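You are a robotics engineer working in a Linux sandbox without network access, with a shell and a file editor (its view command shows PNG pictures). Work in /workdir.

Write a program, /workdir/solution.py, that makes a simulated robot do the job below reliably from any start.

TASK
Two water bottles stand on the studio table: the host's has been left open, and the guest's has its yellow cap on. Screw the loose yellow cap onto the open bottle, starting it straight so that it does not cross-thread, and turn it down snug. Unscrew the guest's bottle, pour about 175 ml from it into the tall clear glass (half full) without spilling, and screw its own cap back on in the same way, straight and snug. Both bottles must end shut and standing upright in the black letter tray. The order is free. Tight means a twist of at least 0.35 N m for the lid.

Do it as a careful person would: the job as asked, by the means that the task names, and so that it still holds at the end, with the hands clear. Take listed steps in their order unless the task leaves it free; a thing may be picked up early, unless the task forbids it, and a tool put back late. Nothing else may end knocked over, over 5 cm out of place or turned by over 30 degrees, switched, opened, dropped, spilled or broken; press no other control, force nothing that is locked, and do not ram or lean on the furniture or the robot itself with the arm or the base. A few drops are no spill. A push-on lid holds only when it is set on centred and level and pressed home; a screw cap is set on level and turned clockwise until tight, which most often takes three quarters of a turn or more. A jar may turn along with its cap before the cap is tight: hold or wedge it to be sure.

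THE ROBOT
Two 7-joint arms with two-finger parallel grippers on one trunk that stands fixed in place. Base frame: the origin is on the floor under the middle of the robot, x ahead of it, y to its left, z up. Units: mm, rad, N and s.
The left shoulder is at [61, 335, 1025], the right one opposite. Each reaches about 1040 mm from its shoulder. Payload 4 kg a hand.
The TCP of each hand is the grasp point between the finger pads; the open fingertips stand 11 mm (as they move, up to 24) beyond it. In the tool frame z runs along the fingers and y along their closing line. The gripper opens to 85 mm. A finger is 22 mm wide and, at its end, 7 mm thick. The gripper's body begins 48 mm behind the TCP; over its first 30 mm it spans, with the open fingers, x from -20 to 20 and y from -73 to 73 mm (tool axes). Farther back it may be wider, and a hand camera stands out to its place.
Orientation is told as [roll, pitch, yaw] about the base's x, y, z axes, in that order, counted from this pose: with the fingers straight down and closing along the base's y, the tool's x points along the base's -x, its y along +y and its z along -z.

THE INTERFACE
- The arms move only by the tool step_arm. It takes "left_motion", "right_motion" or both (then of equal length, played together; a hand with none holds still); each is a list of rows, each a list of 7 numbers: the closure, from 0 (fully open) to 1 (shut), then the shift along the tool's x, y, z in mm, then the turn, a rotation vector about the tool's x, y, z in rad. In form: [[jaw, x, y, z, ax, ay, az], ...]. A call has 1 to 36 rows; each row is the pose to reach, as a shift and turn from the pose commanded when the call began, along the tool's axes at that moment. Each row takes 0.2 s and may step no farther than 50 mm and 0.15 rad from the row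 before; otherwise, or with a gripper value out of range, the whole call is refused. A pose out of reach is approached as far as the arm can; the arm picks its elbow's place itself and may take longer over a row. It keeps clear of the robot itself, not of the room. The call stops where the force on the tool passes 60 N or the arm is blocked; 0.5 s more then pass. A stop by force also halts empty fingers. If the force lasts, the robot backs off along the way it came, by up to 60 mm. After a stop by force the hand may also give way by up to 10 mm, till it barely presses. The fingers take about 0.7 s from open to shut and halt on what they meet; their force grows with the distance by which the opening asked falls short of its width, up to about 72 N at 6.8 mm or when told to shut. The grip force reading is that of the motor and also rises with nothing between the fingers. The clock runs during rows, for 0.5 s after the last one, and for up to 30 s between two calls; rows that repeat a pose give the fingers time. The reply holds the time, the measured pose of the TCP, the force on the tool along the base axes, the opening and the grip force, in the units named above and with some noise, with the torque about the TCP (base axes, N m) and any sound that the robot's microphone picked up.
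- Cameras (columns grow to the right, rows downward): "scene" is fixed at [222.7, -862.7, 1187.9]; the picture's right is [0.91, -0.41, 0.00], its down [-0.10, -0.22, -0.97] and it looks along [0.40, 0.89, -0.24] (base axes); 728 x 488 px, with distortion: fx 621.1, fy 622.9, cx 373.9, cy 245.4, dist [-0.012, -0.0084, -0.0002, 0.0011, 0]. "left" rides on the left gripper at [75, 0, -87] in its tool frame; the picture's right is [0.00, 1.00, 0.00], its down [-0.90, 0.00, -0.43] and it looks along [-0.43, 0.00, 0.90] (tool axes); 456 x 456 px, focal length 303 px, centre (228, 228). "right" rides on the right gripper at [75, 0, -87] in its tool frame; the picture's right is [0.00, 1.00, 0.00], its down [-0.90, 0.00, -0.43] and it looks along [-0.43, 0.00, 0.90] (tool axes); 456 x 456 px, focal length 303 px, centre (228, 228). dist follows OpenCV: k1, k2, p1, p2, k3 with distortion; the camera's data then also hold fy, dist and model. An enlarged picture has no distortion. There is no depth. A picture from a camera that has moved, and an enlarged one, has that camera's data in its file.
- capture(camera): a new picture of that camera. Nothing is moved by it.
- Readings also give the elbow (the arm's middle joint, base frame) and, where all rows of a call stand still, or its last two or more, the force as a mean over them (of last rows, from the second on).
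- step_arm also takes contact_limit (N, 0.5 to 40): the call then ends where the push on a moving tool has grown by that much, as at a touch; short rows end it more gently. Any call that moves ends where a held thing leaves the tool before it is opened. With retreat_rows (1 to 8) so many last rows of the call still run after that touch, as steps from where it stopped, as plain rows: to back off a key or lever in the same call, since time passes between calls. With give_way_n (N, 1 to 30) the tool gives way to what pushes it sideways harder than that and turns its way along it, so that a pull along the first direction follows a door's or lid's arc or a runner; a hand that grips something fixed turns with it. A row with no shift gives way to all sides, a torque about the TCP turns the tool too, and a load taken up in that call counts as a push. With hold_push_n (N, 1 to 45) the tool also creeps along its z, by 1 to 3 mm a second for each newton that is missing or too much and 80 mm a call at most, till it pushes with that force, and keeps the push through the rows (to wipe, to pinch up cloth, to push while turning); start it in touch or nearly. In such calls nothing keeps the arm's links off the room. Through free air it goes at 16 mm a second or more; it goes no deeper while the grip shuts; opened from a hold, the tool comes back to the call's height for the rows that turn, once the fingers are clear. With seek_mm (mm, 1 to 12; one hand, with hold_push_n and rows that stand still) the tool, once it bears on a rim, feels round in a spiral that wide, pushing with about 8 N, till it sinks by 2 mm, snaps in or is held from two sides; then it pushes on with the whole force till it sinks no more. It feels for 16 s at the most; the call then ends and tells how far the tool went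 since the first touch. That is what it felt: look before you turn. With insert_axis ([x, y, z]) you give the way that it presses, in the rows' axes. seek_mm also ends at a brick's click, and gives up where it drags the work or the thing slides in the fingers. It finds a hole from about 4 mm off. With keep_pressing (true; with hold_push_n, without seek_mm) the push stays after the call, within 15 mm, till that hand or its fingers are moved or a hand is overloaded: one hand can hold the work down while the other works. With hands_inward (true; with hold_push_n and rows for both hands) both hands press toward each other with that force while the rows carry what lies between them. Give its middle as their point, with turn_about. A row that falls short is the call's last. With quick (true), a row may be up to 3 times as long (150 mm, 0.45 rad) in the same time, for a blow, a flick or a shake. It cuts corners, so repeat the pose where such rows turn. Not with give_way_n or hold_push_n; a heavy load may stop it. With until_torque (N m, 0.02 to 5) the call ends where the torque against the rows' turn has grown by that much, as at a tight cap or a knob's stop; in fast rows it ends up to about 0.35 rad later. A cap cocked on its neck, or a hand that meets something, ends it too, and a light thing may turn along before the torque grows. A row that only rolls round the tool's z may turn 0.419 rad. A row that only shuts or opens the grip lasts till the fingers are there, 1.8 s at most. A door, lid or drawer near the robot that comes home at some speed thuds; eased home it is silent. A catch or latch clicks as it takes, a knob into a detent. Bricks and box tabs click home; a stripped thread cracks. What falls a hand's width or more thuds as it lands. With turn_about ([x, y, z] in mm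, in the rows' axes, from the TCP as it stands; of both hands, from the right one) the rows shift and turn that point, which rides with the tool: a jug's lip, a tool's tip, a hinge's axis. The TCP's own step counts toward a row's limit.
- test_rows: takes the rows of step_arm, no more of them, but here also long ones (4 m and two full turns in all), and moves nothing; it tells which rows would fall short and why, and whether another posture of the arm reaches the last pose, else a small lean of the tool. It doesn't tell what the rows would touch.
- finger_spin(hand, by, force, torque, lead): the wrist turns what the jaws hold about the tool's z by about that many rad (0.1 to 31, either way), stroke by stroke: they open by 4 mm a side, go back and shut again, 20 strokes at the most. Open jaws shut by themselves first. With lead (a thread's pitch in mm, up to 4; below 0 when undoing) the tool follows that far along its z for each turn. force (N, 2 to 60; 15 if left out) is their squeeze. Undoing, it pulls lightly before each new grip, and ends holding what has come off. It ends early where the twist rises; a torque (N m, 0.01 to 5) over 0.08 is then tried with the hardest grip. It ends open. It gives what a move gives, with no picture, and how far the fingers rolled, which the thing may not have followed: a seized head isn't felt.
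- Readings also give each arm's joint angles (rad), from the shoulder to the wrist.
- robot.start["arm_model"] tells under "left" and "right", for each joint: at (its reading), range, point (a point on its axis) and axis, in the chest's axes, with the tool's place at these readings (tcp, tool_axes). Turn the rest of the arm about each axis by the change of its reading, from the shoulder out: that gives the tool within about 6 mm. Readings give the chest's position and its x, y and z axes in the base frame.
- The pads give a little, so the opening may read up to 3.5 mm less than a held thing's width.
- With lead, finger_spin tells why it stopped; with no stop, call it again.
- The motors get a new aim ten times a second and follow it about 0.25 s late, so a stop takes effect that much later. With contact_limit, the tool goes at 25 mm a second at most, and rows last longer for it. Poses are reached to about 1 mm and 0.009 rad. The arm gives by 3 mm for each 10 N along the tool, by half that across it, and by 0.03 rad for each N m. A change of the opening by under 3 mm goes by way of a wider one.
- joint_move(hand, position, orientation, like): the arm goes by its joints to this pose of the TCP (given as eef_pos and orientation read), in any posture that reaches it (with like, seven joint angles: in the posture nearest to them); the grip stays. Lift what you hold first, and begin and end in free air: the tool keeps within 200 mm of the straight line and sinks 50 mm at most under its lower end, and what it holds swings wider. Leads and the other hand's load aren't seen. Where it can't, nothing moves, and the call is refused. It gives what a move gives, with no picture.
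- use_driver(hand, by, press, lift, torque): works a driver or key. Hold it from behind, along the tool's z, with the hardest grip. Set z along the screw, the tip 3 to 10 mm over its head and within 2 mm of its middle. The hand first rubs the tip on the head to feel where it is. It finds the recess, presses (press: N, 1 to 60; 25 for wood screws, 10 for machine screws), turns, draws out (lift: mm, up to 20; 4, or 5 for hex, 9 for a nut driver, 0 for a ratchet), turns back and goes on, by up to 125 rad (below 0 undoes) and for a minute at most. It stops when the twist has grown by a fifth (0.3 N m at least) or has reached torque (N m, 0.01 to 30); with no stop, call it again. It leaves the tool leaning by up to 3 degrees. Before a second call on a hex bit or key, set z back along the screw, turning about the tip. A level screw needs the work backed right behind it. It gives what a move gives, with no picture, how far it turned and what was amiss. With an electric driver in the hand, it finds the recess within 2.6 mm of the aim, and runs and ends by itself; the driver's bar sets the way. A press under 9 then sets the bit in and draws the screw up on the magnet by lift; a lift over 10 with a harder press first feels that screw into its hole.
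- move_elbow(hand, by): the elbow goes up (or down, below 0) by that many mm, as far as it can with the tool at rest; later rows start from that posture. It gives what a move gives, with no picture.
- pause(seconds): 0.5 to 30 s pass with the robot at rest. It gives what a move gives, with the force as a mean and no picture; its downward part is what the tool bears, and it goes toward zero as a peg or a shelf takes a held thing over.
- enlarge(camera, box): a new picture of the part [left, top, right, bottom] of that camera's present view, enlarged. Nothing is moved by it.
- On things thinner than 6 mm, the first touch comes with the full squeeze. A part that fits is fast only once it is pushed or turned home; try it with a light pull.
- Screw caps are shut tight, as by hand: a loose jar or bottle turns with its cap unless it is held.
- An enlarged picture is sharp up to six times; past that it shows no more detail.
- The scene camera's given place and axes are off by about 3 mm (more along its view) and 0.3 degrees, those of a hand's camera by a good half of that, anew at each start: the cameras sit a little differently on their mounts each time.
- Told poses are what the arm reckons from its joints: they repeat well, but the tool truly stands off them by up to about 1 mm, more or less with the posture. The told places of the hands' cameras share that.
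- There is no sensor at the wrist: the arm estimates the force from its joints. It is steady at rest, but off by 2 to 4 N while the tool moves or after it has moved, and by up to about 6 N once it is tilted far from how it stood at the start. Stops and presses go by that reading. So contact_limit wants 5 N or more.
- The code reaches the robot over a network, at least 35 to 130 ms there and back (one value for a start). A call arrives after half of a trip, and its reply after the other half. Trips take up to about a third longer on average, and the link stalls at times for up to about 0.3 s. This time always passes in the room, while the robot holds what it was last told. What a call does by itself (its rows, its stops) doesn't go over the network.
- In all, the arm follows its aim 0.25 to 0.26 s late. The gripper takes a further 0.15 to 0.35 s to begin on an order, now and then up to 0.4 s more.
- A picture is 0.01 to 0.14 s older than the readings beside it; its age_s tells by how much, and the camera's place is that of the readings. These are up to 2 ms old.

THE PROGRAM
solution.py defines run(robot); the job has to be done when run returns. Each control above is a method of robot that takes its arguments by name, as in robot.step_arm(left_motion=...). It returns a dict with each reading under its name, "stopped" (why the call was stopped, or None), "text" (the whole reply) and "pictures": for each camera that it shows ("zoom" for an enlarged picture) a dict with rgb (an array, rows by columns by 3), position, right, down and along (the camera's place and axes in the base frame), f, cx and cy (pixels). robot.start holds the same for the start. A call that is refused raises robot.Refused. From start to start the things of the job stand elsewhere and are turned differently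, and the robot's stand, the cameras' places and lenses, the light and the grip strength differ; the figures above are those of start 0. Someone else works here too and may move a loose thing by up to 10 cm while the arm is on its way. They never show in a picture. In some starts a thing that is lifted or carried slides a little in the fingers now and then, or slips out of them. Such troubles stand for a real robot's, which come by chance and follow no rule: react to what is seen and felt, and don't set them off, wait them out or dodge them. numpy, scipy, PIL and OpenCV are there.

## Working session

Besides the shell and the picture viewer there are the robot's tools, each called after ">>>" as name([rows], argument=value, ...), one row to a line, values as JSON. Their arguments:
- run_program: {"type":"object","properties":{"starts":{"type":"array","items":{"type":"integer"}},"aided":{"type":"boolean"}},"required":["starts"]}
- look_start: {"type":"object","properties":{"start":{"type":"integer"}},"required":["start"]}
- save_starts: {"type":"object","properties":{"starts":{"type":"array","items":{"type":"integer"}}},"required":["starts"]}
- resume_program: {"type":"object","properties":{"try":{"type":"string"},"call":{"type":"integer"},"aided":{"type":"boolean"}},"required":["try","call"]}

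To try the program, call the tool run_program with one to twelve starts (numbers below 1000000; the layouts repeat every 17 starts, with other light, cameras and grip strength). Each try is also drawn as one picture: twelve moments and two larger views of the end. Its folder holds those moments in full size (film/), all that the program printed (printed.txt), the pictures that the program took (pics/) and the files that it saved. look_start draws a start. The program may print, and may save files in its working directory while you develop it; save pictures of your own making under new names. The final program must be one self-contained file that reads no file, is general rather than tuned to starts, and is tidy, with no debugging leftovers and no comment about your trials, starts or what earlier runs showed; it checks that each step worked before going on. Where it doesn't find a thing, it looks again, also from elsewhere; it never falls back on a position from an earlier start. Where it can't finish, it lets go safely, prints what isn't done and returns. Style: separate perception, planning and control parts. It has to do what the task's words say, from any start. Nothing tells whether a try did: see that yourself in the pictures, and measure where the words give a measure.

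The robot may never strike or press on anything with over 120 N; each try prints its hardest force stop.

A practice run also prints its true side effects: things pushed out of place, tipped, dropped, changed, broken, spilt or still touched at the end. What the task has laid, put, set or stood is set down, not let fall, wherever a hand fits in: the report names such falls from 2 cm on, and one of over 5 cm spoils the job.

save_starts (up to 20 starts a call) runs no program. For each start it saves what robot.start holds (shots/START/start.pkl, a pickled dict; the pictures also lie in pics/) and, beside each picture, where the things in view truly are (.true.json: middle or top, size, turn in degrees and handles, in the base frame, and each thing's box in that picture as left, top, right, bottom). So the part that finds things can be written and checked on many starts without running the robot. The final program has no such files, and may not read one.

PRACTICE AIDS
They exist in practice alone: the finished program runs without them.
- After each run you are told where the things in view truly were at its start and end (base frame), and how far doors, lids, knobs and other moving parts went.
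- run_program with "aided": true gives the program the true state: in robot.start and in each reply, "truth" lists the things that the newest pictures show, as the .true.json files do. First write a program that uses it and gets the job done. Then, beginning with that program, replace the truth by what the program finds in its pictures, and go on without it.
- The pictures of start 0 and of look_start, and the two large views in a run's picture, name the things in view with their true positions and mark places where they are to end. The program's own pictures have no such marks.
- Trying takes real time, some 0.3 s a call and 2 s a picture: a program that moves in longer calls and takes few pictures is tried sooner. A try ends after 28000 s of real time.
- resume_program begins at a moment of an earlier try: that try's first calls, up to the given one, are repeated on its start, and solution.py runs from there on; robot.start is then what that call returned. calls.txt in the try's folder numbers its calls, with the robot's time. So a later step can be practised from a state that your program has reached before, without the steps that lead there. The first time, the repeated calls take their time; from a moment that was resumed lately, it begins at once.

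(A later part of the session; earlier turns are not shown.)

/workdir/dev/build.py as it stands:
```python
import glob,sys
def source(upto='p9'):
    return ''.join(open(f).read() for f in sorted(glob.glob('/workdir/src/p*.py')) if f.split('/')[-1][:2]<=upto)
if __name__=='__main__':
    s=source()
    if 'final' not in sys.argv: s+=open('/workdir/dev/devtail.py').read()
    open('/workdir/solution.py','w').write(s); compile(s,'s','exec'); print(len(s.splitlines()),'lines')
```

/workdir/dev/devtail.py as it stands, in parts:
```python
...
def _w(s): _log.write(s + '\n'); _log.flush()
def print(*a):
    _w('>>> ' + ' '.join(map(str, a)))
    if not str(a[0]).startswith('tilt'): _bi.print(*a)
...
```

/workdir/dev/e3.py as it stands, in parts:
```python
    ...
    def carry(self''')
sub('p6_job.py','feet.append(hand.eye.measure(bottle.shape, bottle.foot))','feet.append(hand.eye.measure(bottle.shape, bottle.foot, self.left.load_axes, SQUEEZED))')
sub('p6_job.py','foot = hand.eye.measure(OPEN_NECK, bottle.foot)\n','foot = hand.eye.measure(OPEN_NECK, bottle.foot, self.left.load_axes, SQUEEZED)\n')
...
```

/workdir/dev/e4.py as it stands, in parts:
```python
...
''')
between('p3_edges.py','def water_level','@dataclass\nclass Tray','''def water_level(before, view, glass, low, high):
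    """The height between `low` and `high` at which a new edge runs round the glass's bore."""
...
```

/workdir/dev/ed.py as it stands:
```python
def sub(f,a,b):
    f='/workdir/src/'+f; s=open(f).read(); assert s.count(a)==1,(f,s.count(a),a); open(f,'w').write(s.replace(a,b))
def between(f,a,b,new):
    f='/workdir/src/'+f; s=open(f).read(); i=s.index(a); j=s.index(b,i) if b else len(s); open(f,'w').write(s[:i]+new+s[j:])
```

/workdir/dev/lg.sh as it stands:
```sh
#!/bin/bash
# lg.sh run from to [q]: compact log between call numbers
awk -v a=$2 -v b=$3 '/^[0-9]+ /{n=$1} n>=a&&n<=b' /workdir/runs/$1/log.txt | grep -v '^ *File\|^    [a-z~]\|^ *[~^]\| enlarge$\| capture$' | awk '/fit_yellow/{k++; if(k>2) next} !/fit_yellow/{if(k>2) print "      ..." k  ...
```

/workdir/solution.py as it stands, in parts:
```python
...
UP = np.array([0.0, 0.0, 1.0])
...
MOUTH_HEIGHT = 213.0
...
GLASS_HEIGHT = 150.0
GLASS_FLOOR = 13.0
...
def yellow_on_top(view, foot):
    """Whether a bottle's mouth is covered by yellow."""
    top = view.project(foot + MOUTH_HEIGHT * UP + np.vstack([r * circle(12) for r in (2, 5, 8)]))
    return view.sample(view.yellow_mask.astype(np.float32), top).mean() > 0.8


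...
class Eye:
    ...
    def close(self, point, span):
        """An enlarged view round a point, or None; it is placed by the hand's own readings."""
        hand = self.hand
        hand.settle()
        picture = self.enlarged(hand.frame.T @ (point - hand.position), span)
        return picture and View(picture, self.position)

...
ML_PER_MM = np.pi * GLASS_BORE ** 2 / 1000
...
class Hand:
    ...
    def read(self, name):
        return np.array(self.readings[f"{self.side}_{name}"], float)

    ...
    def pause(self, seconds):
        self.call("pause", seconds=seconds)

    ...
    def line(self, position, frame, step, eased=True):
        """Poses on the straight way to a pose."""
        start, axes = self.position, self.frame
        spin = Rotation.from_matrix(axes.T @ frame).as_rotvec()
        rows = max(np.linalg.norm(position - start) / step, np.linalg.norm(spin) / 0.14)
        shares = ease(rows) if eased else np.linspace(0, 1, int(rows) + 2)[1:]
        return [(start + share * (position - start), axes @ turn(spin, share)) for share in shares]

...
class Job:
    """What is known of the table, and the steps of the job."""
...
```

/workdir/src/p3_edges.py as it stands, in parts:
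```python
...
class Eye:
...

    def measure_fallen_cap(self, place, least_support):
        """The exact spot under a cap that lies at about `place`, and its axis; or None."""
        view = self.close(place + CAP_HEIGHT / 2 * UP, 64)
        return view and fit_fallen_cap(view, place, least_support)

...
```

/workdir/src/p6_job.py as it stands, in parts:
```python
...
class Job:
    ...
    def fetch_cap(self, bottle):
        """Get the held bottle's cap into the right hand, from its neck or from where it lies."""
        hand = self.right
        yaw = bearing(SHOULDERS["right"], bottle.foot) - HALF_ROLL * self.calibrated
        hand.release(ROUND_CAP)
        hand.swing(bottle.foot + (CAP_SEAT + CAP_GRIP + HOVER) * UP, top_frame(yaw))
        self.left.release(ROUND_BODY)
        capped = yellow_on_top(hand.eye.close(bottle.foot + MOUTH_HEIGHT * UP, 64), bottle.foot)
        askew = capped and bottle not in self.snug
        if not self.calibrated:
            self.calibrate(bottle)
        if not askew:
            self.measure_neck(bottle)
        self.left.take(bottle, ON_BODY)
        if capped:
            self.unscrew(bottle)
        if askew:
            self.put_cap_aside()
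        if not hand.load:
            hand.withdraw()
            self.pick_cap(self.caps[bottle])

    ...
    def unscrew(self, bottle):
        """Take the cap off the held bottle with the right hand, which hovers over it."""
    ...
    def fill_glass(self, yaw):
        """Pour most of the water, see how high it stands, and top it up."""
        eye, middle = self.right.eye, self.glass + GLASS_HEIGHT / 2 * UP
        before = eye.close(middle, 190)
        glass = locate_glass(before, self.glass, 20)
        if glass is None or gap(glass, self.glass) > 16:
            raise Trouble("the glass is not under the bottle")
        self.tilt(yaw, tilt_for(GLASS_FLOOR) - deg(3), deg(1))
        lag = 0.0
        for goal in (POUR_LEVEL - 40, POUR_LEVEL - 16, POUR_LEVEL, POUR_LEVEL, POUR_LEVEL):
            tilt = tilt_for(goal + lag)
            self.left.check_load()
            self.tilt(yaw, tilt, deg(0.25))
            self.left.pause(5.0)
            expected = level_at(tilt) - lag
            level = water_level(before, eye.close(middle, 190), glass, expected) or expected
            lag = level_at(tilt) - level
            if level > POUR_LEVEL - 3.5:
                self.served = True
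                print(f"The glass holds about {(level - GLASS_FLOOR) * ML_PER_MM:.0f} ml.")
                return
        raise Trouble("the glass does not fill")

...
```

View /tmp/g.png

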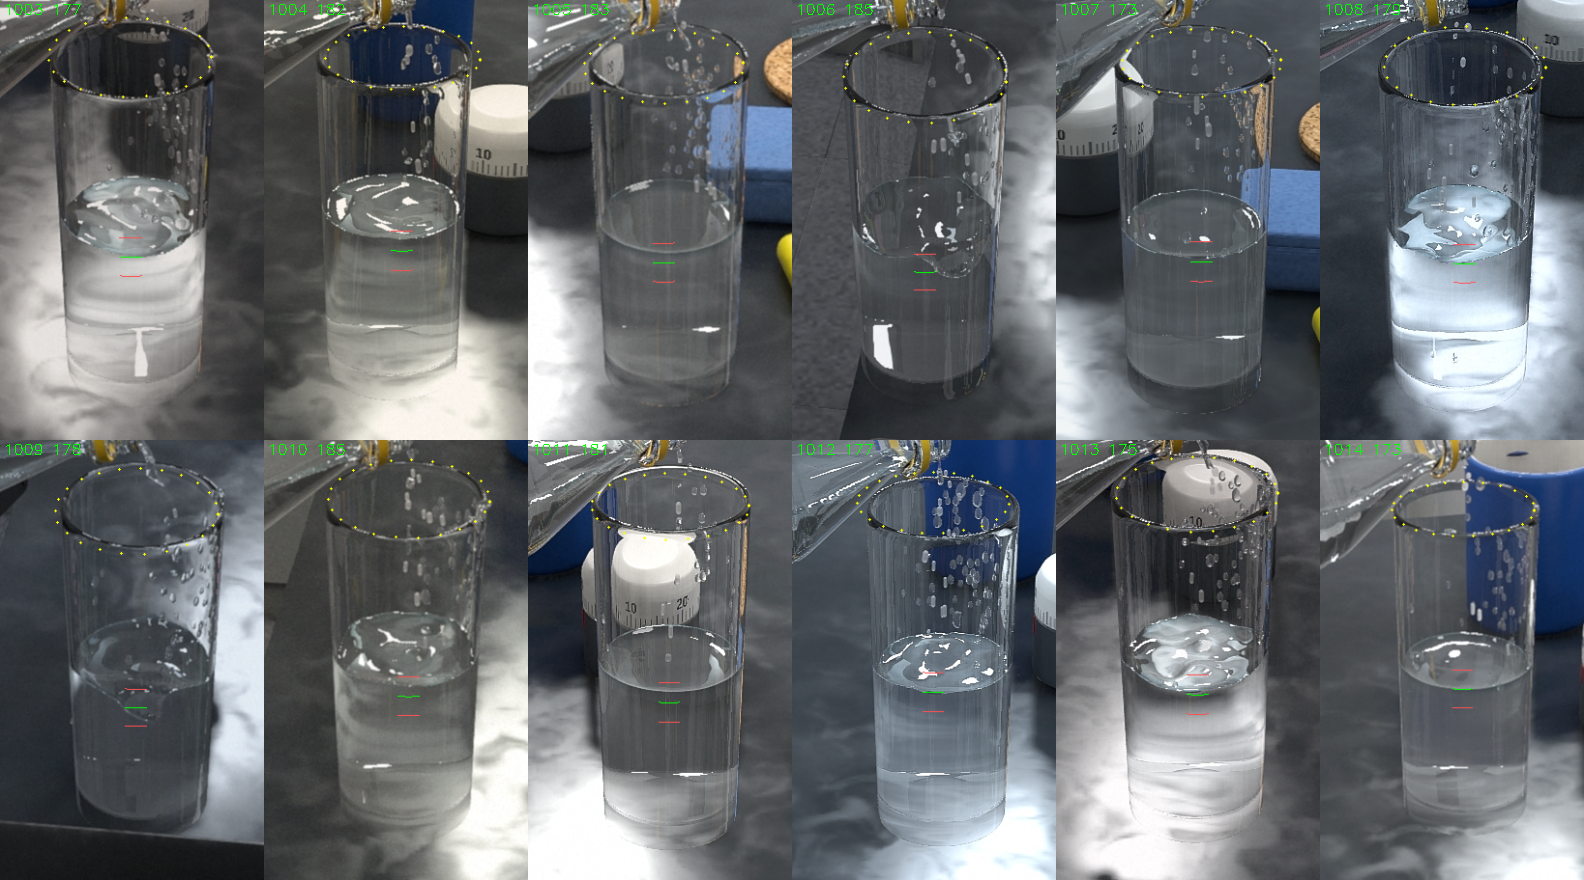

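View /tmp/c.png

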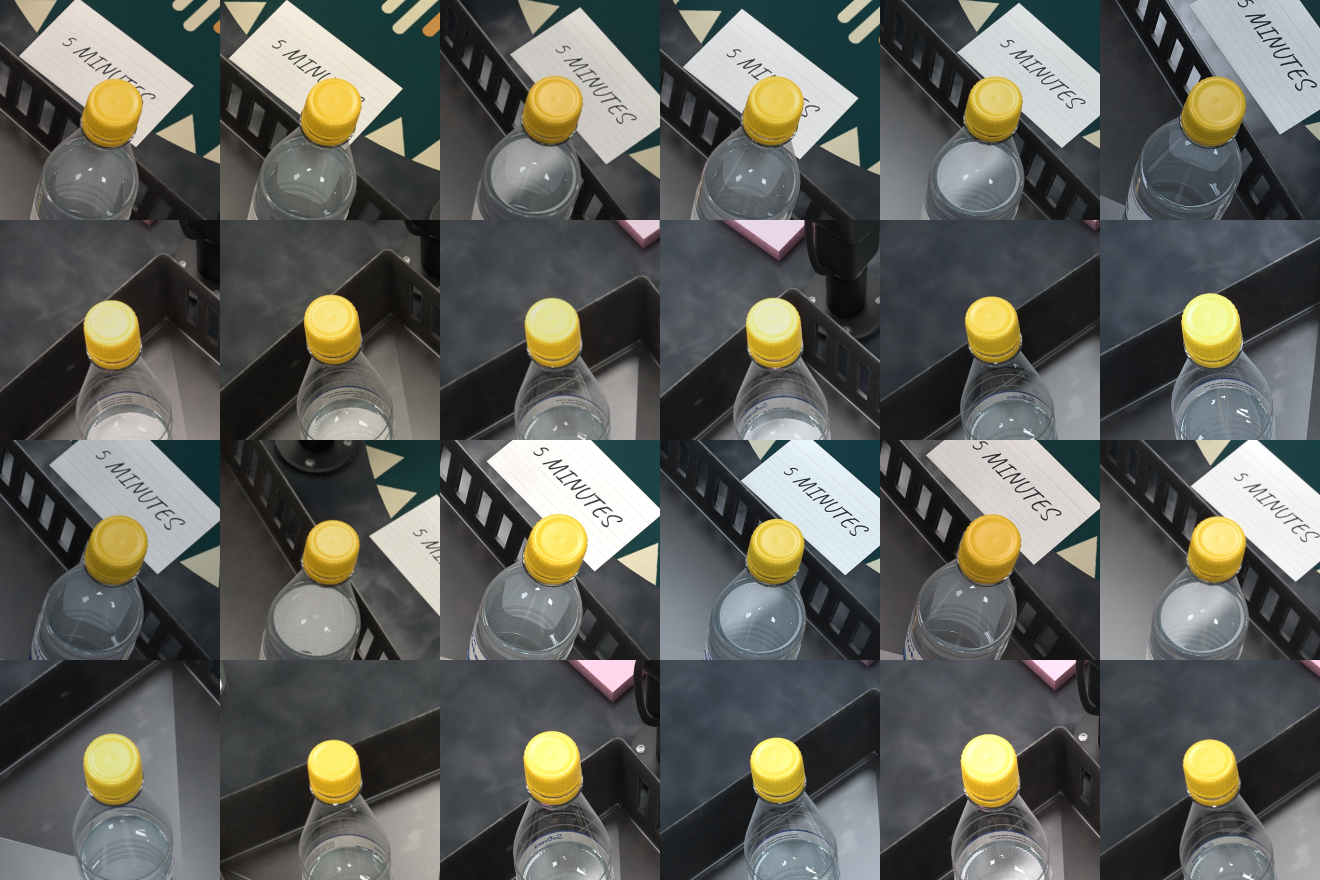

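```bash
cd /workdir/dev; cat > exp_level.py <<'E'

_wl, _st = water_level, {}
def water_level(before, view, glass, expected):
    r = _wl(before, view, glass, expected); _st.update(before=before, glass=glass, last=r or expected)
    _w(f'      LEVEL expected {expected:.1f} seen {r}'); return r
_tilt = Job.tilt
def _tilt2(self, yaw, end, step):
    _tilt(self, yaw, end, step)
    if end == 0.0 and _st:
        self.left.pause(4)
        v = self.right.eye.close(self.glass + GLASS_HEIGHT / 2 * UP, 190)
        print('SETTLED', _st['last'], '->', _wl(_st['before'], v, _st['glass'], _st['last'] + 2))
Job.tilt = _tilt2
E
python3 build.py; cat exp_level.py >> ../solution.py; python3 -c "compile(open('../solution.py').read(),'s','exec')"
```

```text
1907 lines
```

>>> run_program(starts=[1015,1016,1017,1018,1019,1020])

```text
start 1015: the program ran to its end; ended at 482 s after 261 calls; force stops 0; side effects: none; picture: runs/021_start1015/film.png
truly, at the start (base frame, mm): water bottle middle [605.0, -293.0, 856.0], turned -30.0 degrees; letter tray middle [520.0, 0.0, 782.0], turned 0.0 degrees; water bottle middle [487.0, 261.0, 856.0], turned -134.0 degrees; tall glass middle [517.0, 515.0, 825.0], turned -51.0 degrees; lid middle [487.0, 261.0, 960.0], turned -134.0 degrees; guest boom swivel middle [704.0, 171.0, 847.0], turned to -0.0 degrees (shut 0.0, open 40.0); guest fader middle [540.0, -635.0, 788.0], slid to 60.0 (shut 0.0, open 60.0); music fader middle [480.0, -735.0, 788.0], slid to 0.0 (shut 0.0, open 60.0); host fader middle [540.0, -685.0, 788.0], slid to 60.0 (shut 0.0, open 60.0); guest mute button middle [572.0, -635.0, 783.0], slid to -0.0 (shut 0.0, open 2.0)
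truly, at the end (base frame, mm): water bottle middle [568.0, -99.0, 860.0], turned -4.0 degrees; letter tray middle [520.0, 0.0, 782.0], turned 0.0 degrees; water bottle middle [490.0, 59.0, 860.0], turned -136.0 degrees; tall glass middle [517.0, 515.0, 825.0], turned -51.0 degrees
truly, parts that move: guest boom swivel turns from 0 (shut) to 40 (open) degrees: -0 at the start, -0 to -0 on the way, -0 at the end; guest fader slides from 0 (shut) to 60 (open) mm: 60 at the start, 60 to 60 on the way, 60 at the end; music fader slides from 0 (shut) to 60 (open) mm: 0 at the start, 0 to 0 on the way, 0 at the end; host fader slides from 0 (shut) to 60 (open) mm: 60 at the start, 60 to 60 on the way, 60 at the end; guest mute button slides from 0 (shut) to 2 (open) mm: -0 at the start, -0 to -0 on the way, -0 at the end; dial turns from 0 (shut) to 355 (open) degrees: 0 at the start, 0 to 0 on the way, 0 at the end; host boom swivel turns from 0 (shut) to 40 (open) degrees: -0 at the start, -0 to -0 on the way, -0 at the end; host boom arm turns from 0 (shut) to 45 (open) degrees: -0 at the start, -0 to -0 on the way, -0 at the end
The host's bottle is shut: 272 degrees, 0.73 N m.
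The glass holds about 178 ml.
SETTLED 79.0 -> 75.5
The guest's bottle has slid by 7.3 mm.
The guest's bottle is shut: 265 degrees, 0.59 N m.
The job is done.

start 1016: the program ran to its end; ended at 529 s after 292 calls; force stops 0; side effects: none; picture: runs/021_start1016/film.png
truly, at the start (base frame, mm): water bottle middle [533.0, -377.0, 856.0], turned 102.0 degrees; letter tray middle [520.0, -100.0, 782.0], turned 0.0 degrees; water bottle middle [612.0, 142.0, 856.0], turned 81.0 degrees; tall glass middle [474.0, 277.0, 825.0], turned 75.0 degrees; lid middle [612.0, 142.0, 960.0], turned 81.0 degrees; lid middle [450.0, -370.0, 756.0], turned -90.0 degrees; host boom swivel middle [714.0, -287.0, 847.0], turned to -0.0 degrees (shut 0.0, open 40.0); binder clip middle [710.0, -390.0, 758.0], turned -70.0 degrees
truly, at the end (base frame, mm): water bottle middle [566.0, -199.0, 860.0], turned 115.0 degrees; letter tray middle [520.0, -101.0, 782.0], turned 0.0 degrees; water bottle middle [517.0, -53.0, 860.0], turned 84.0 degrees; tall glass middle [474.0, 277.0, 825.0], turned 75.0 degrees; lid middle [566.0, -199.0, 964.0], turned -161.0 degrees
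truly, parts that move: host boom swivel turns from 0 (shut) to 40 (open) degrees: -0 at the start, -0 to -0 on the way, -0 at the end; dial turns from 0 (shut) to 355 (open) degrees: 0 at the start, 0 to 0 on the way, 0 at the end; guest gain knob turns from 0 (shut) to 270 (open) degrees: 135 at the start, 135 to 135 on the way, 135 at the end; guest boom swivel turns from 0 (shut) to 40 (open) degrees: -0 at the start, -0 to -0 on the way, -0 at the end; host fader slides from 0 (shut) to 60 (open) mm: 60 at the start, 60 to 60 on the way, 60 at the end; host gain knob turns from 0 (shut) to 270 (open) degrees: 135 at the start, 135 to 135 on the way, 135 at the end; guest fader slides from 0 (shut) to 60 (open) mm: 60 at the start, 60 to 60 on the way, 60 at the end; guest mute button slides from 0 (shut) to 2 (open) mm: -0 at the start, -0 to -0 on the way, -0 at the end
The host's bottle is shut: 274 degrees, 0.71 N m.
The guest's bottle has slid by 28.6 mm.
Trouble: the guest's bottle is sliding out of the left hand.
The glass holds about 178 ml.
SETTLED 79.0 -> 77.0
The guest's bottle has slid by 5.2 mm.
The guest's cap has slid by 0.9 mm.
The guest's bottle is shut: 265 degrees, 0.60 N m.
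The job is done.

start 1017: the program ran to its end; ended at 487 s after 265 calls; force stops 0; side effects: none; picture: runs/021_start1017/film.png
truly, at the start (base frame, mm): water bottle middle [597.0, -369.0, 856.0], turned -9.0 degrees; letter tray middle [498.0, -112.0, 782.0], turned 13.0 degrees; water bottle middle [506.0, 152.0, 856.0], turned -91.0 degrees; tall glass middle [459.0, 442.0, 825.0], turned 129.0 degrees; lid middle [506.0, 152.0, 960.0], turned -91.0 degrees; guest boom swivel middle [704.0, 71.0, 847.0], turned to -0.0 degrees (shut 0.0, open 40.0); lid middle [450.0, -370.0, 756.0], turned -90.0 degrees; host boom swivel middle [714.0, -287.0, 847.0], turned to -0.0 degrees (shut 0.0, open 40.0)
truly, at the end (base frame, mm): water bottle middle [571.0, -202.0, 860.0], turned -2.0 degrees; letter tray middle [498.0, -112.0, 782.0], turned 13.0 degrees; water bottle middle [480.0, -44.0, 860.0], turned -90.0 degrees; tall glass middle [459.0, 442.0, 825.0], turned 129.0 degrees; lid middle [571.0, -202.0, 964.0], turned -114.0 degrees; lid middle [480.0, -44.0, 964.0], turned -57.0 degrees
truly, parts that move: guest boom swivel turns from 0 (shut) to 40 (open) degrees: -0 at the start, -0 to -0 on the way, -0 at the end; host boom swivel turns from 0 (shut) to 40 (open) degrees: -0 at the start, -0 to -0 on the way, -0 at the end; dial turns from 0 (shut) to 355 (open) degrees: 0 at the start, 0 to 0 on the way, 0 at the end; host boom arm turns from 0 (shut) to 45 (open) degrees: -0 at the start, -0 to -0 on the way, -0 at the end; guest fader slides from 0 (shut) to 60 (open) mm: 60 at the start, 60 to 60 on the way, 60 at the end; guest gain knob turns from 0 (shut) to 270 (open) degrees: 135 at the start, 135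 to 135 on the way, 135 at the end; guest mute button slides from 0 (shut) to 2 (open) mm: -0 at the start, -0 to -0 on the way, -0 at the end
The host's bottle is shut: 273 degrees, 0.68 N m.
The glass holds about 177 ml.
SETTLED 78.5 -> 77.0
The guest's cap has slid by 0.8 mm.
The guest's bottle is shut: 263 degrees, 0.54 N m.
The job is done.

start 1018: the program ran to its end; ended at 469 s after 259 calls; force stops 0; side effects: none; picture: runs/021_start1018/film.png
truly, at the start (base frame, mm): water bottle middle [637.0, -324.0, 856.0], turned -5.0 degrees; letter tray middle [570.0, -50.0, 782.0], turned 0.0 degrees; water bottle middle [562.0, 214.0, 856.0], turned -103.0 degrees; tall glass middle [573.0, 421.0, 825.0], turned -126.0 degrees; lid middle [562.0, 214.0, 960.0], turned -103.0 degrees
truly, at the end (base frame, mm): water bottle middle [619.0, -151.0, 860.0], turned 3.0 degrees; letter tray middle [570.0, -50.0, 782.0], turned 0.0 degrees; water bottle middle [543.0, -5.0, 860.0], turned -103.0 degrees; tall glass middle [573.0, 421.0, 825.0], turned -126.0 degrees
truly, parts that move: dial turns from 0 (shut) to 355 (open) degrees: 0 at the start, 0 to 0 on the way, 0 at the end; host boom swivel turns from 0 (shut) to 40 (open) degrees: -0 at the start, -0 to -0 on the way, -0 at the end; guest boom swivel turns from 0 (shut) to 40 (open) degrees: -0 at the start, -0 to -0 on the way, -0 at the end; guest fader slides from 0 (shut) to 60 (open) mm: 60 at the start, 60 to 60 on the way, 60 at the end; host boom arm turns from 0 (shut) to 45 (open) degrees: -0 at the start, -0 to -0 on the way, -0 at the end; guest gain knob turns from 0 (shut) to 270 (open) degrees: 135 at the start, 135 to 135 on the way, 135 at the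 end; host gain knob turns from 0 (shut) to 270 (open) degrees: 135 at the start, 135 to 135 on the way, 135 at the end
The host's bottle is shut: 272 degrees, 0.69 N m.
The glass holds about 179 ml.
SETTLED 79.5 -> 79.0
The guest's cap has slid by 0.8 mm.
The guest's bottle is shut: 263 degrees, 0.57 N m.
The job is done.

start 1019: the program ran to its end; ended at 496 s after 263 calls; force stops 0; side effects: none; picture: runs/021_start1019/film.png
truly, at the start (base frame, mm): water bottle middle [468.0, -305.0, 856.0], turned 91.0 degrees; letter tray middle [470.0, 0.0, 782.0], turned 0.0 degrees; water bottle middle [534.0, 218.0, 856.0], turned -2.0 degrees; tall glass middle [390.0, 465.0, 825.0], turned 97.0 degrees; lid middle [534.0, 218.0, 960.0], turned -2.0 degrees; guest boom swivel middle [654.0, 171.0, 847.0], turned to -0.0 degrees (shut 0.0, open 40.0)
truly, at the end (base frame, mm): water bottle middle [524.0, -103.0, 860.0], turned 130.0 degrees; letter tray middle [470.0, 0.0, 782.0], turned 0.0 degrees; water bottle middle [419.0, -3.0, 860.0], turned -7.0 degrees; tall glass middle [390.0, 465.0, 825.0], turned 97.0 degrees; lid middle [524.0, -103.0, 964.0], turned 134.0 degrees
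truly, parts that move: guest boom swivel turns from 0 (shut) to 40 (open) degrees: -0 at the start, -0 to -0 on the way, -0 at the end; dial turns from 0 (shut) to 355 (open) degrees: 0 at the start, 0 to 0 on the way, 0 at the end; host boom swivel turns from 0 (shut) to 40 (open) degrees: -0 at the start, -0 to -0 on the way, -0 at the end; guest mute button slides from 0 (shut) to 2 (open) mm: -0 at the start, -0 to -0 on the way, -0 at the end; guest gain knob turns from 0 (shut) to 270 (open) degrees: 135 at the start, 135 to 135 on the way, 135 at the end; host gain knob turns from 0 (shut) to 270 (open) degrees: 135 at the start, 135 to 135 on the way, 135 at the end; guest fader slides from 0 (shut) to 60 (open) mm: 60 at the start, 60 to 60 on the way, 60 at the end; host boom arm turns from 0 (shut) to 45 (open) degrees: -0 at the start, -0 to -0 on the way, -0 at the end
The host's bottle is shut: 272 degrees, 0.77 N m.
The glass holds about 170 ml.
SETTLED 76.0 -> 75.0
The guest's cap has slid by 6.3 mm.
The guest's bottle is shut: 262 degrees, 0.62 N m.
The job is done.

start 1020: the program ran to its end; ended at 552 s after 306 calls; force stops 0; side effects: none; picture: runs/021_start1020/film.png
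truly, at the start (base frame, mm): water bottle middle [648.0, -359.0, 856.0], turned 139.0 degrees; letter tray middle [570.0, -50.0, 782.0], turned 0.0 degrees; water bottle middle [537.0, 204.0, 856.0], turned -65.0 degrees; tall glass middle [626.0, 311.0, 825.0], turned 60.0 degrees; lid middle [537.0, 204.0, 960.0], turned -65.0 degrees
truly, at the end (base frame, mm): water bottle middle [616.0, -145.0, 860.0], turned 151.0 degrees; letter tray middle [570.0, -50.0, 782.0], turned 0.0 degrees; water bottle middle [517.0, 5.0, 860.0], turned -61.0 degrees; tall glass middle [626.0, 311.0, 825.0], turned 60.0 degrees
truly, parts that move: guest boom swivel turns from 0 (shut) to 40 (open) degrees: -0 at the start, -0 to -0 on the way, -0 at the end; dial turns from 0 (shut) to 355 (open) degrees: 0 at the start, 0 to 0 on the way, 0 at the end; host boom swivel turns from 0 (shut) to 40 (open) degrees: -0 at the start, -0 to -0 on the way, -0 at the end; host boom arm turns from 0 (shut) to 45 (open) degrees: -0 at the start, -0 to -0 on the way, -0 at the end; guest fader slides from 0 (shut) to 60 (open) mm: 60 at the start, 60 to 60 on the way, 60 at the end; guest mute button slides from 0 (shut) to 2 (open) mm: -0 at the start, -0 to -0 on the way, -0 at the end; guest gain knob turns from 0 (shut) to 270 (open) degrees: 135 at the start, 135 to 135 on the way, 135 at the end
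The host's bottle is shut: 272 degrees, 0.66 N m.
Trouble: the guest's bottle slipped out of the left hand.
The guest's bottle has slid by 5.9 mm.
The glass holds about 170 ml.
SETTLED 76.0 -> 77.0
The guest's bottle has slid by 4.5 mm.
The guest's cap has slid by 20.5 mm.
The guest's cap has slid by 0.9 mm.
The guest's bottle is shut: 261 degrees, 0.56 N m.
The job is done.
```

```bash
cd /workdir/dev; awk '/^[0-9]+ /{n=$1} />>>/{print n, $0}' ../runs/021_start1020/log.txt | cut -c1-120; n=$(awk '/^[0-9]+ /{n=$1} />>> Trouble/{print n; exit}' ../runs/021_start1020/log.txt); ./lg.sh 021_start1020 $((n-6)) $((n+4)); n=$(awk '/^[0-9]+ /{n=$1} /slid by 20.5/{print n; exit}' ../runs/021_start1020/log.txt); echo; ./lg.sh 021_start1020 $((n-8)) $((n+22))
```

```text
98 >>> The host's bottle is shut: 272 degrees, 0.66 N m.
171 >>> Trouble: the guest's bottle slipped out of the left hand.
216 >>> The guest's bottle has slid by 5.9 mm.
231 >>> The glass holds about 170 ml.
238 >>> SETTLED 76.0 -> 77.0
240 >>> The guest's bottle has slid by 4.5 mm.
263 >>> The guest's cap has slid by 20.5 mm.
265 >>> The guest's cap has slid by 0.9 mm.
297 >>> The guest's bottle is shut: 261 degrees, 0.56 N m.
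306 >>> The job is done.
165 take/pause L p[521.5 -1.0 869.0] F[-3 -1 -1] Mz0.34 w61.9 g56 R p[519.2 1.1 1099.9] F[0 -0 0] Mz-0.01 w31.3 g61 t287/529
   fit_yellow 2 [-113.6 -1.7 24.1] d[-1.4 -1.7 -0.9] sup 0.98
167 swing/try_swing joint_move R p[637.8 -211.6 1100.3] F[-2 6 2] Mz-0.34 w31.3 g61 t294/547
168 lift/carry L p[522.1 -1.3 900.1] F[-1 -0 -6] Mz0.11 w61.9 g56 t295/551
   fit_yellow 2 [-113.6 -1.5 24.7] d[0.0 0.1 0.7] sup 0.90
170 bring_to_glass/carry L p[521.3 -1.2 972.5] F[-1 -1 -1] Mz0.10 w52.6 g0 t297/557 STOP r7 the held thing left the tool; the commanded pose is now th
171 carry/confirm_loss pause L p[521.4 -0.7 970.6] F[-1 -1 0] Mz0.17 w52.6 g0 R p[637.7 -211.5 1100.2] F[-2 4 3] Mz-0.31 w31.3 g62 t298/559
>>> Trouble: the guest's bottle slipped out of the left hand.
172 swing/try_swing joint_move R p[320.0 -299.8 1290.1] F[2 1 2] Mz-0.03 w31.3 g62 t302/567
173 release/set_jaw L p[521.4 -0.7 970.7] F[-1 0 -0] Mz0.06 w85.3 g0 t303/570
174 withdraw/go L p[501.7 72.3 971.3] F[-2 -1 -2] Mz0.25 w85.3 g0 t304/572
175 withdraw/go L p[502.2 72.6 1099.4] F[-2 -2 -3] Mz0.21 w85.3 g0 t306/576

   fit_yellow 2 [-114.0 -0.4 23.1] d[-1.1 -0.4 -1.2] sup 1.00
256 swing/try_swing joint_move REFUSED it found no way there; nothing moved {'hand': 'right', 'position': [518.8797969652753, 0.4047738300931938, 1100
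257 swing/try_swing joint_move R p[419.5 -149.4 1139.6] F[1 -2 2] Mz0.01 w31.0 g60 t468/1317
258 swing/try_swing joint_move R p[518.3 0.0 1100.0] F[1 -0 2] Mz0.12 w31.0 g57 t476/1334
259 seat_cap/go R p[520.1 0.6 1048.4] F[0 0 2] Mz-0.04 w31.0 g58 t478/1339
260 release/set_jaw L p[518.5 0.5 869.1] F[-2 0 -1] Mz0.18 w76.7 g0 t479/1341
261 settle/pause L p[518.6 0.5 869.3] F[-2 1 -1] Mz0.20 w76.7 g0 R p[520.1 0.8 1048.6] F[0 -0 1] Mz-0.02 w31.0 g58 t480/1342
   fit_yellow 2 [516.8 4.3 754.9] d[-2.1 3.9 0.9] sup 1.00
   fit_yellow 3 [-10.9 0.2 18.0] d[-12.0 0.2 -3.5] sup 0.45
   ...4 fits
>>> The guest's cap has slid by 20.5 mm.
264 seat_cap/go R p[517.3 4.3 984.0] F[1 -1 2] Mz0.07 w31.0 g58 t483/1350
   fit_yellow 3 [0.1 0.2 1.7] d[-0.6 0.2 0.7] sup 0.60
>>> The guest's cap has slid by 0.9 mm.
266 go_exactly/go R p[517.5 4.2 973.2] F[0 -1 2] Mz-0.01 w31.0 g58 t484/1353
267 go_exactly/go R p[516.9 3.8 972.3] F[0 -0 2] Mz0.03 w31.0 g57 t485/1354
268 go_exactly/go R p[516.9 3.9 972.1] F[1 -1 2] Mz0.01 w31.0 g58 t486/1355
269 <genexpr>/feel R p[516.4 5.0 963.4] F[0 -0 2] Mz0.03 w31.0 g58 t489/1360 STOP r14 touch
270 take/set_jaw L p[518.8 0.7 869.3] F[-1 0 -1] Mz0.22 w61.2 g56 t490/1362
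271 take/pause L p[518.8 0.7 869.3] F[-1 0 -1] Mz0.25 w61.2 g56 R p[516.3 5.1 963.4] F[-0 -0 2] Mz0.03 w31.0 g57 t491/1364
272 release/set_jaw R p[516.6 4.9 963.5] F[-0 0 1] Mz-0.01 w40.3 g0 t493/1367
273 grip_on_neck/go R p[516.9 4.3 987.5] F[1 -0 -0] Mz0.01 w40.3 g0 t493/1368
274 take/set_jaw R p[516.8 4.6 987.6] F[1 -0 1] Mz0.00 w31.3 g62 t495/1372
275 take/pause L p[518.6 0.5 869.3] F[-2 -1 -0] Mz0.24 w61.2 g56 R p[516.8 4.6 987.6] F[1 -0 1] Mz0.03 w31.3 g61 t496/1374
276 shut/run_down R p[517.3 4.2 985.0] F[1 1 5] Mz-0.01 w31.3 g61 t503/1391
277 shut/run_down R p[517.5 4.6 984.7] F[1 0 1] Mz0.03 w31.3 g61 t507/1404 STOP r13 the torque grew by the amount asked; the commanded pose is now the
278 tighten/pause L p[518.6 0.5 869.3] F[-2 -0 -1] Mz0.26 w61.2 g56 R p[517.5 4.6 984.7] F[1 -1 1] Mz-0.06 w31.3 g61 t508/1406
279 shut/tighten R p[517.4 4.6 984.7] F[0 0 2] Mz0.03 w31.3 g61 t509/1408
280 tighten/pause L p[518.5 0.5 869.3] F[-1 -0 -1] Mz0.14 w61.2 g56 R p[517.4 4.6 984.7] F[0 0 2] Mz0.04 w31.3 g61 t510/1410
281 shut/tighten R p[517.3 4.7 984.7] F[0 -1 2] Mz0.24 w31.3 g61 t511/1412
282 tighten/pause L p[518.4 0.6 869.3] F[-1 0 -0] Mz-0.15 w61.2 g55 R p[517.4 4.7 984.7] F[0 -1 2] Mz0.20 w31.3 g61 t512/1414
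283 shut/tighten R p[517.3 4.7 984.7] F[0 -1 1] Mz0.36 w31.3 g61 t513/1416
284 tighten/pause L p[518.3 0.6 869.3] F[-2 0 -1] Mz-0.27 w61.2 g56 R p[517.3 4.7 984.7] F[0 -1 2] Mz0.42 w31.3 g60 t514/1418
285 shut/tighten R p[517.2 4.7 984.7] F[0 0 2] Mz0.47 w31.3 g61 t515/1420
```

```bash
cd /workdir/dev; grep -h LEVEL ../runs/021_*/log.txt | tr -s ' ' | tr '\n' ';'; python3 - <<'E'
from ed import sub
P6='p6_job.py'
sub(P6,'''        capped = yellow_on_top(hand.eye.close(bottle.foot + MOUTH_HEIGHT * UP, 64), bottle.foot)
        askew = capped and bottle not in self.snug
''','''        askew = bottle not in self.snug and hand.eye.sees_cap_on(bottle.foot)
''')
sub(P6,'''        if capped:
            self.unscrew(bottle)
''','''        if askew or bottle in self.snug:
            self.unscrew(bottle)
''')
sub('p3_edges.py','''    def measure_fallen_cap(self''','''    def sees_cap_on(self, foot):
        """Whether the mouth of the bottle that stands at `foot` is seen to be covered."""
        view = self.close(foot + MOUTH_HEIGHT * UP, 64)
        return view is not None and yellow_on_top(view, foot)

    def measure_fallen_cap(self''')
sub(P6,'''            level = water_level(before, eye.close(middle, 190), glass, expected) or expected
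''','''            seen = water_level(before, eye.close(middle, 190), glass, expected)
            level = seen or expected
''')
sub(P6,'''POUR_LEVEL - 3.5:''','''POUR_LEVEL - 2.5:''')
sub(P6,'''                print(f"The glass holds about {(level - GLASS_FLOOR) * ML_PER_MM:.0f} ml.")
''','''                print(f"The glass holds about {(level - GLASS_FLOOR) * ML_PER_MM:.0f} ml, judged by",
                      "its water line." if seen else "the bottle's tilt alone.")
''')
E
python3 build.py final; awk 'length>100{print FILENAME":"FNR": "$0}' ../solution.py; grep -n "open(\|truth\|_log\|INJECT" ../solution.py; sed -n '/def fetch_cap/,/def grip_on_neck/p' ../solution.py
```

```text
 LEVEL expected 37.9 seen 40.5; LEVEL expected 61.9 seen 64.5; LEVEL expected 77.9 seen 79.0; LEVEL expected 37.9 seen 38.5; LEVEL expected 61.9 seen 61.0; LEVEL expected 77.9 seen 79.0; LEVEL expected 37.9 seen 37.5; LEVEL expected 61.9 seen 65.0; LEVEL expected 77.9 seen 78.5; LEVEL expected 37.9 seen 35.5; LEVEL expected 61.9 seen 65.5; LEVEL expected 77.9 seen 79.5; LEVEL expected 37.9 seen 38.0; LEVEL expected 61.9 seen 65.0; LEVEL expected 77.9 seen 76.0; LEVEL expected 37.9 seen 38.0; LEVEL expected 61.9 seen 63.5; LEVEL expected 77.9 seen 76.0;1862 lines
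../solution.py:1762:                 print(f"The glass holds about {(level - GLASS_FLOOR) * ML_PER_MM:.0f} ml, judged by",
    def fetch_cap(self, bottle):
        """Get the held bottle's cap into the right hand, from its neck or from where it lies."""
        hand = self.right
        yaw = bearing(SHOULDERS["right"], bottle.foot) - HALF_ROLL * self.calibrated
        hand.release(ROUND_CAP)
        hand.swing(bottle.foot + (CAP_SEAT + CAP_GRIP + HOVER) * UP, top_frame(yaw))
        self.left.release(ROUND_BODY)
        askew = bottle not in self.snug and hand.eye.sees_cap_on(bottle.foot)
        if not self.calibrated:
            self.calibrate(bottle)
        if not askew:
            self.measure_neck(bottle)
        self.left.take(bottle, ON_BODY)
        if askew or bottle in self.snug:
            self.unscrew(bottle)
        if askew:
            self.put_cap_aside()
        if not hand.load:
            hand.withdraw()
            self.pick_cap(self.caps[bottle])

    def grip_on_neck(self, bottle, roll, jaw):
```

```bash
cd /workdir; mkdir -p old/src_022; cp src/* old/src_022/; cp solution.py old/solution_022.py; md5sum solution.py
```

```text
8fb793a8220881e5a92104a849897d0c  solution.py
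```

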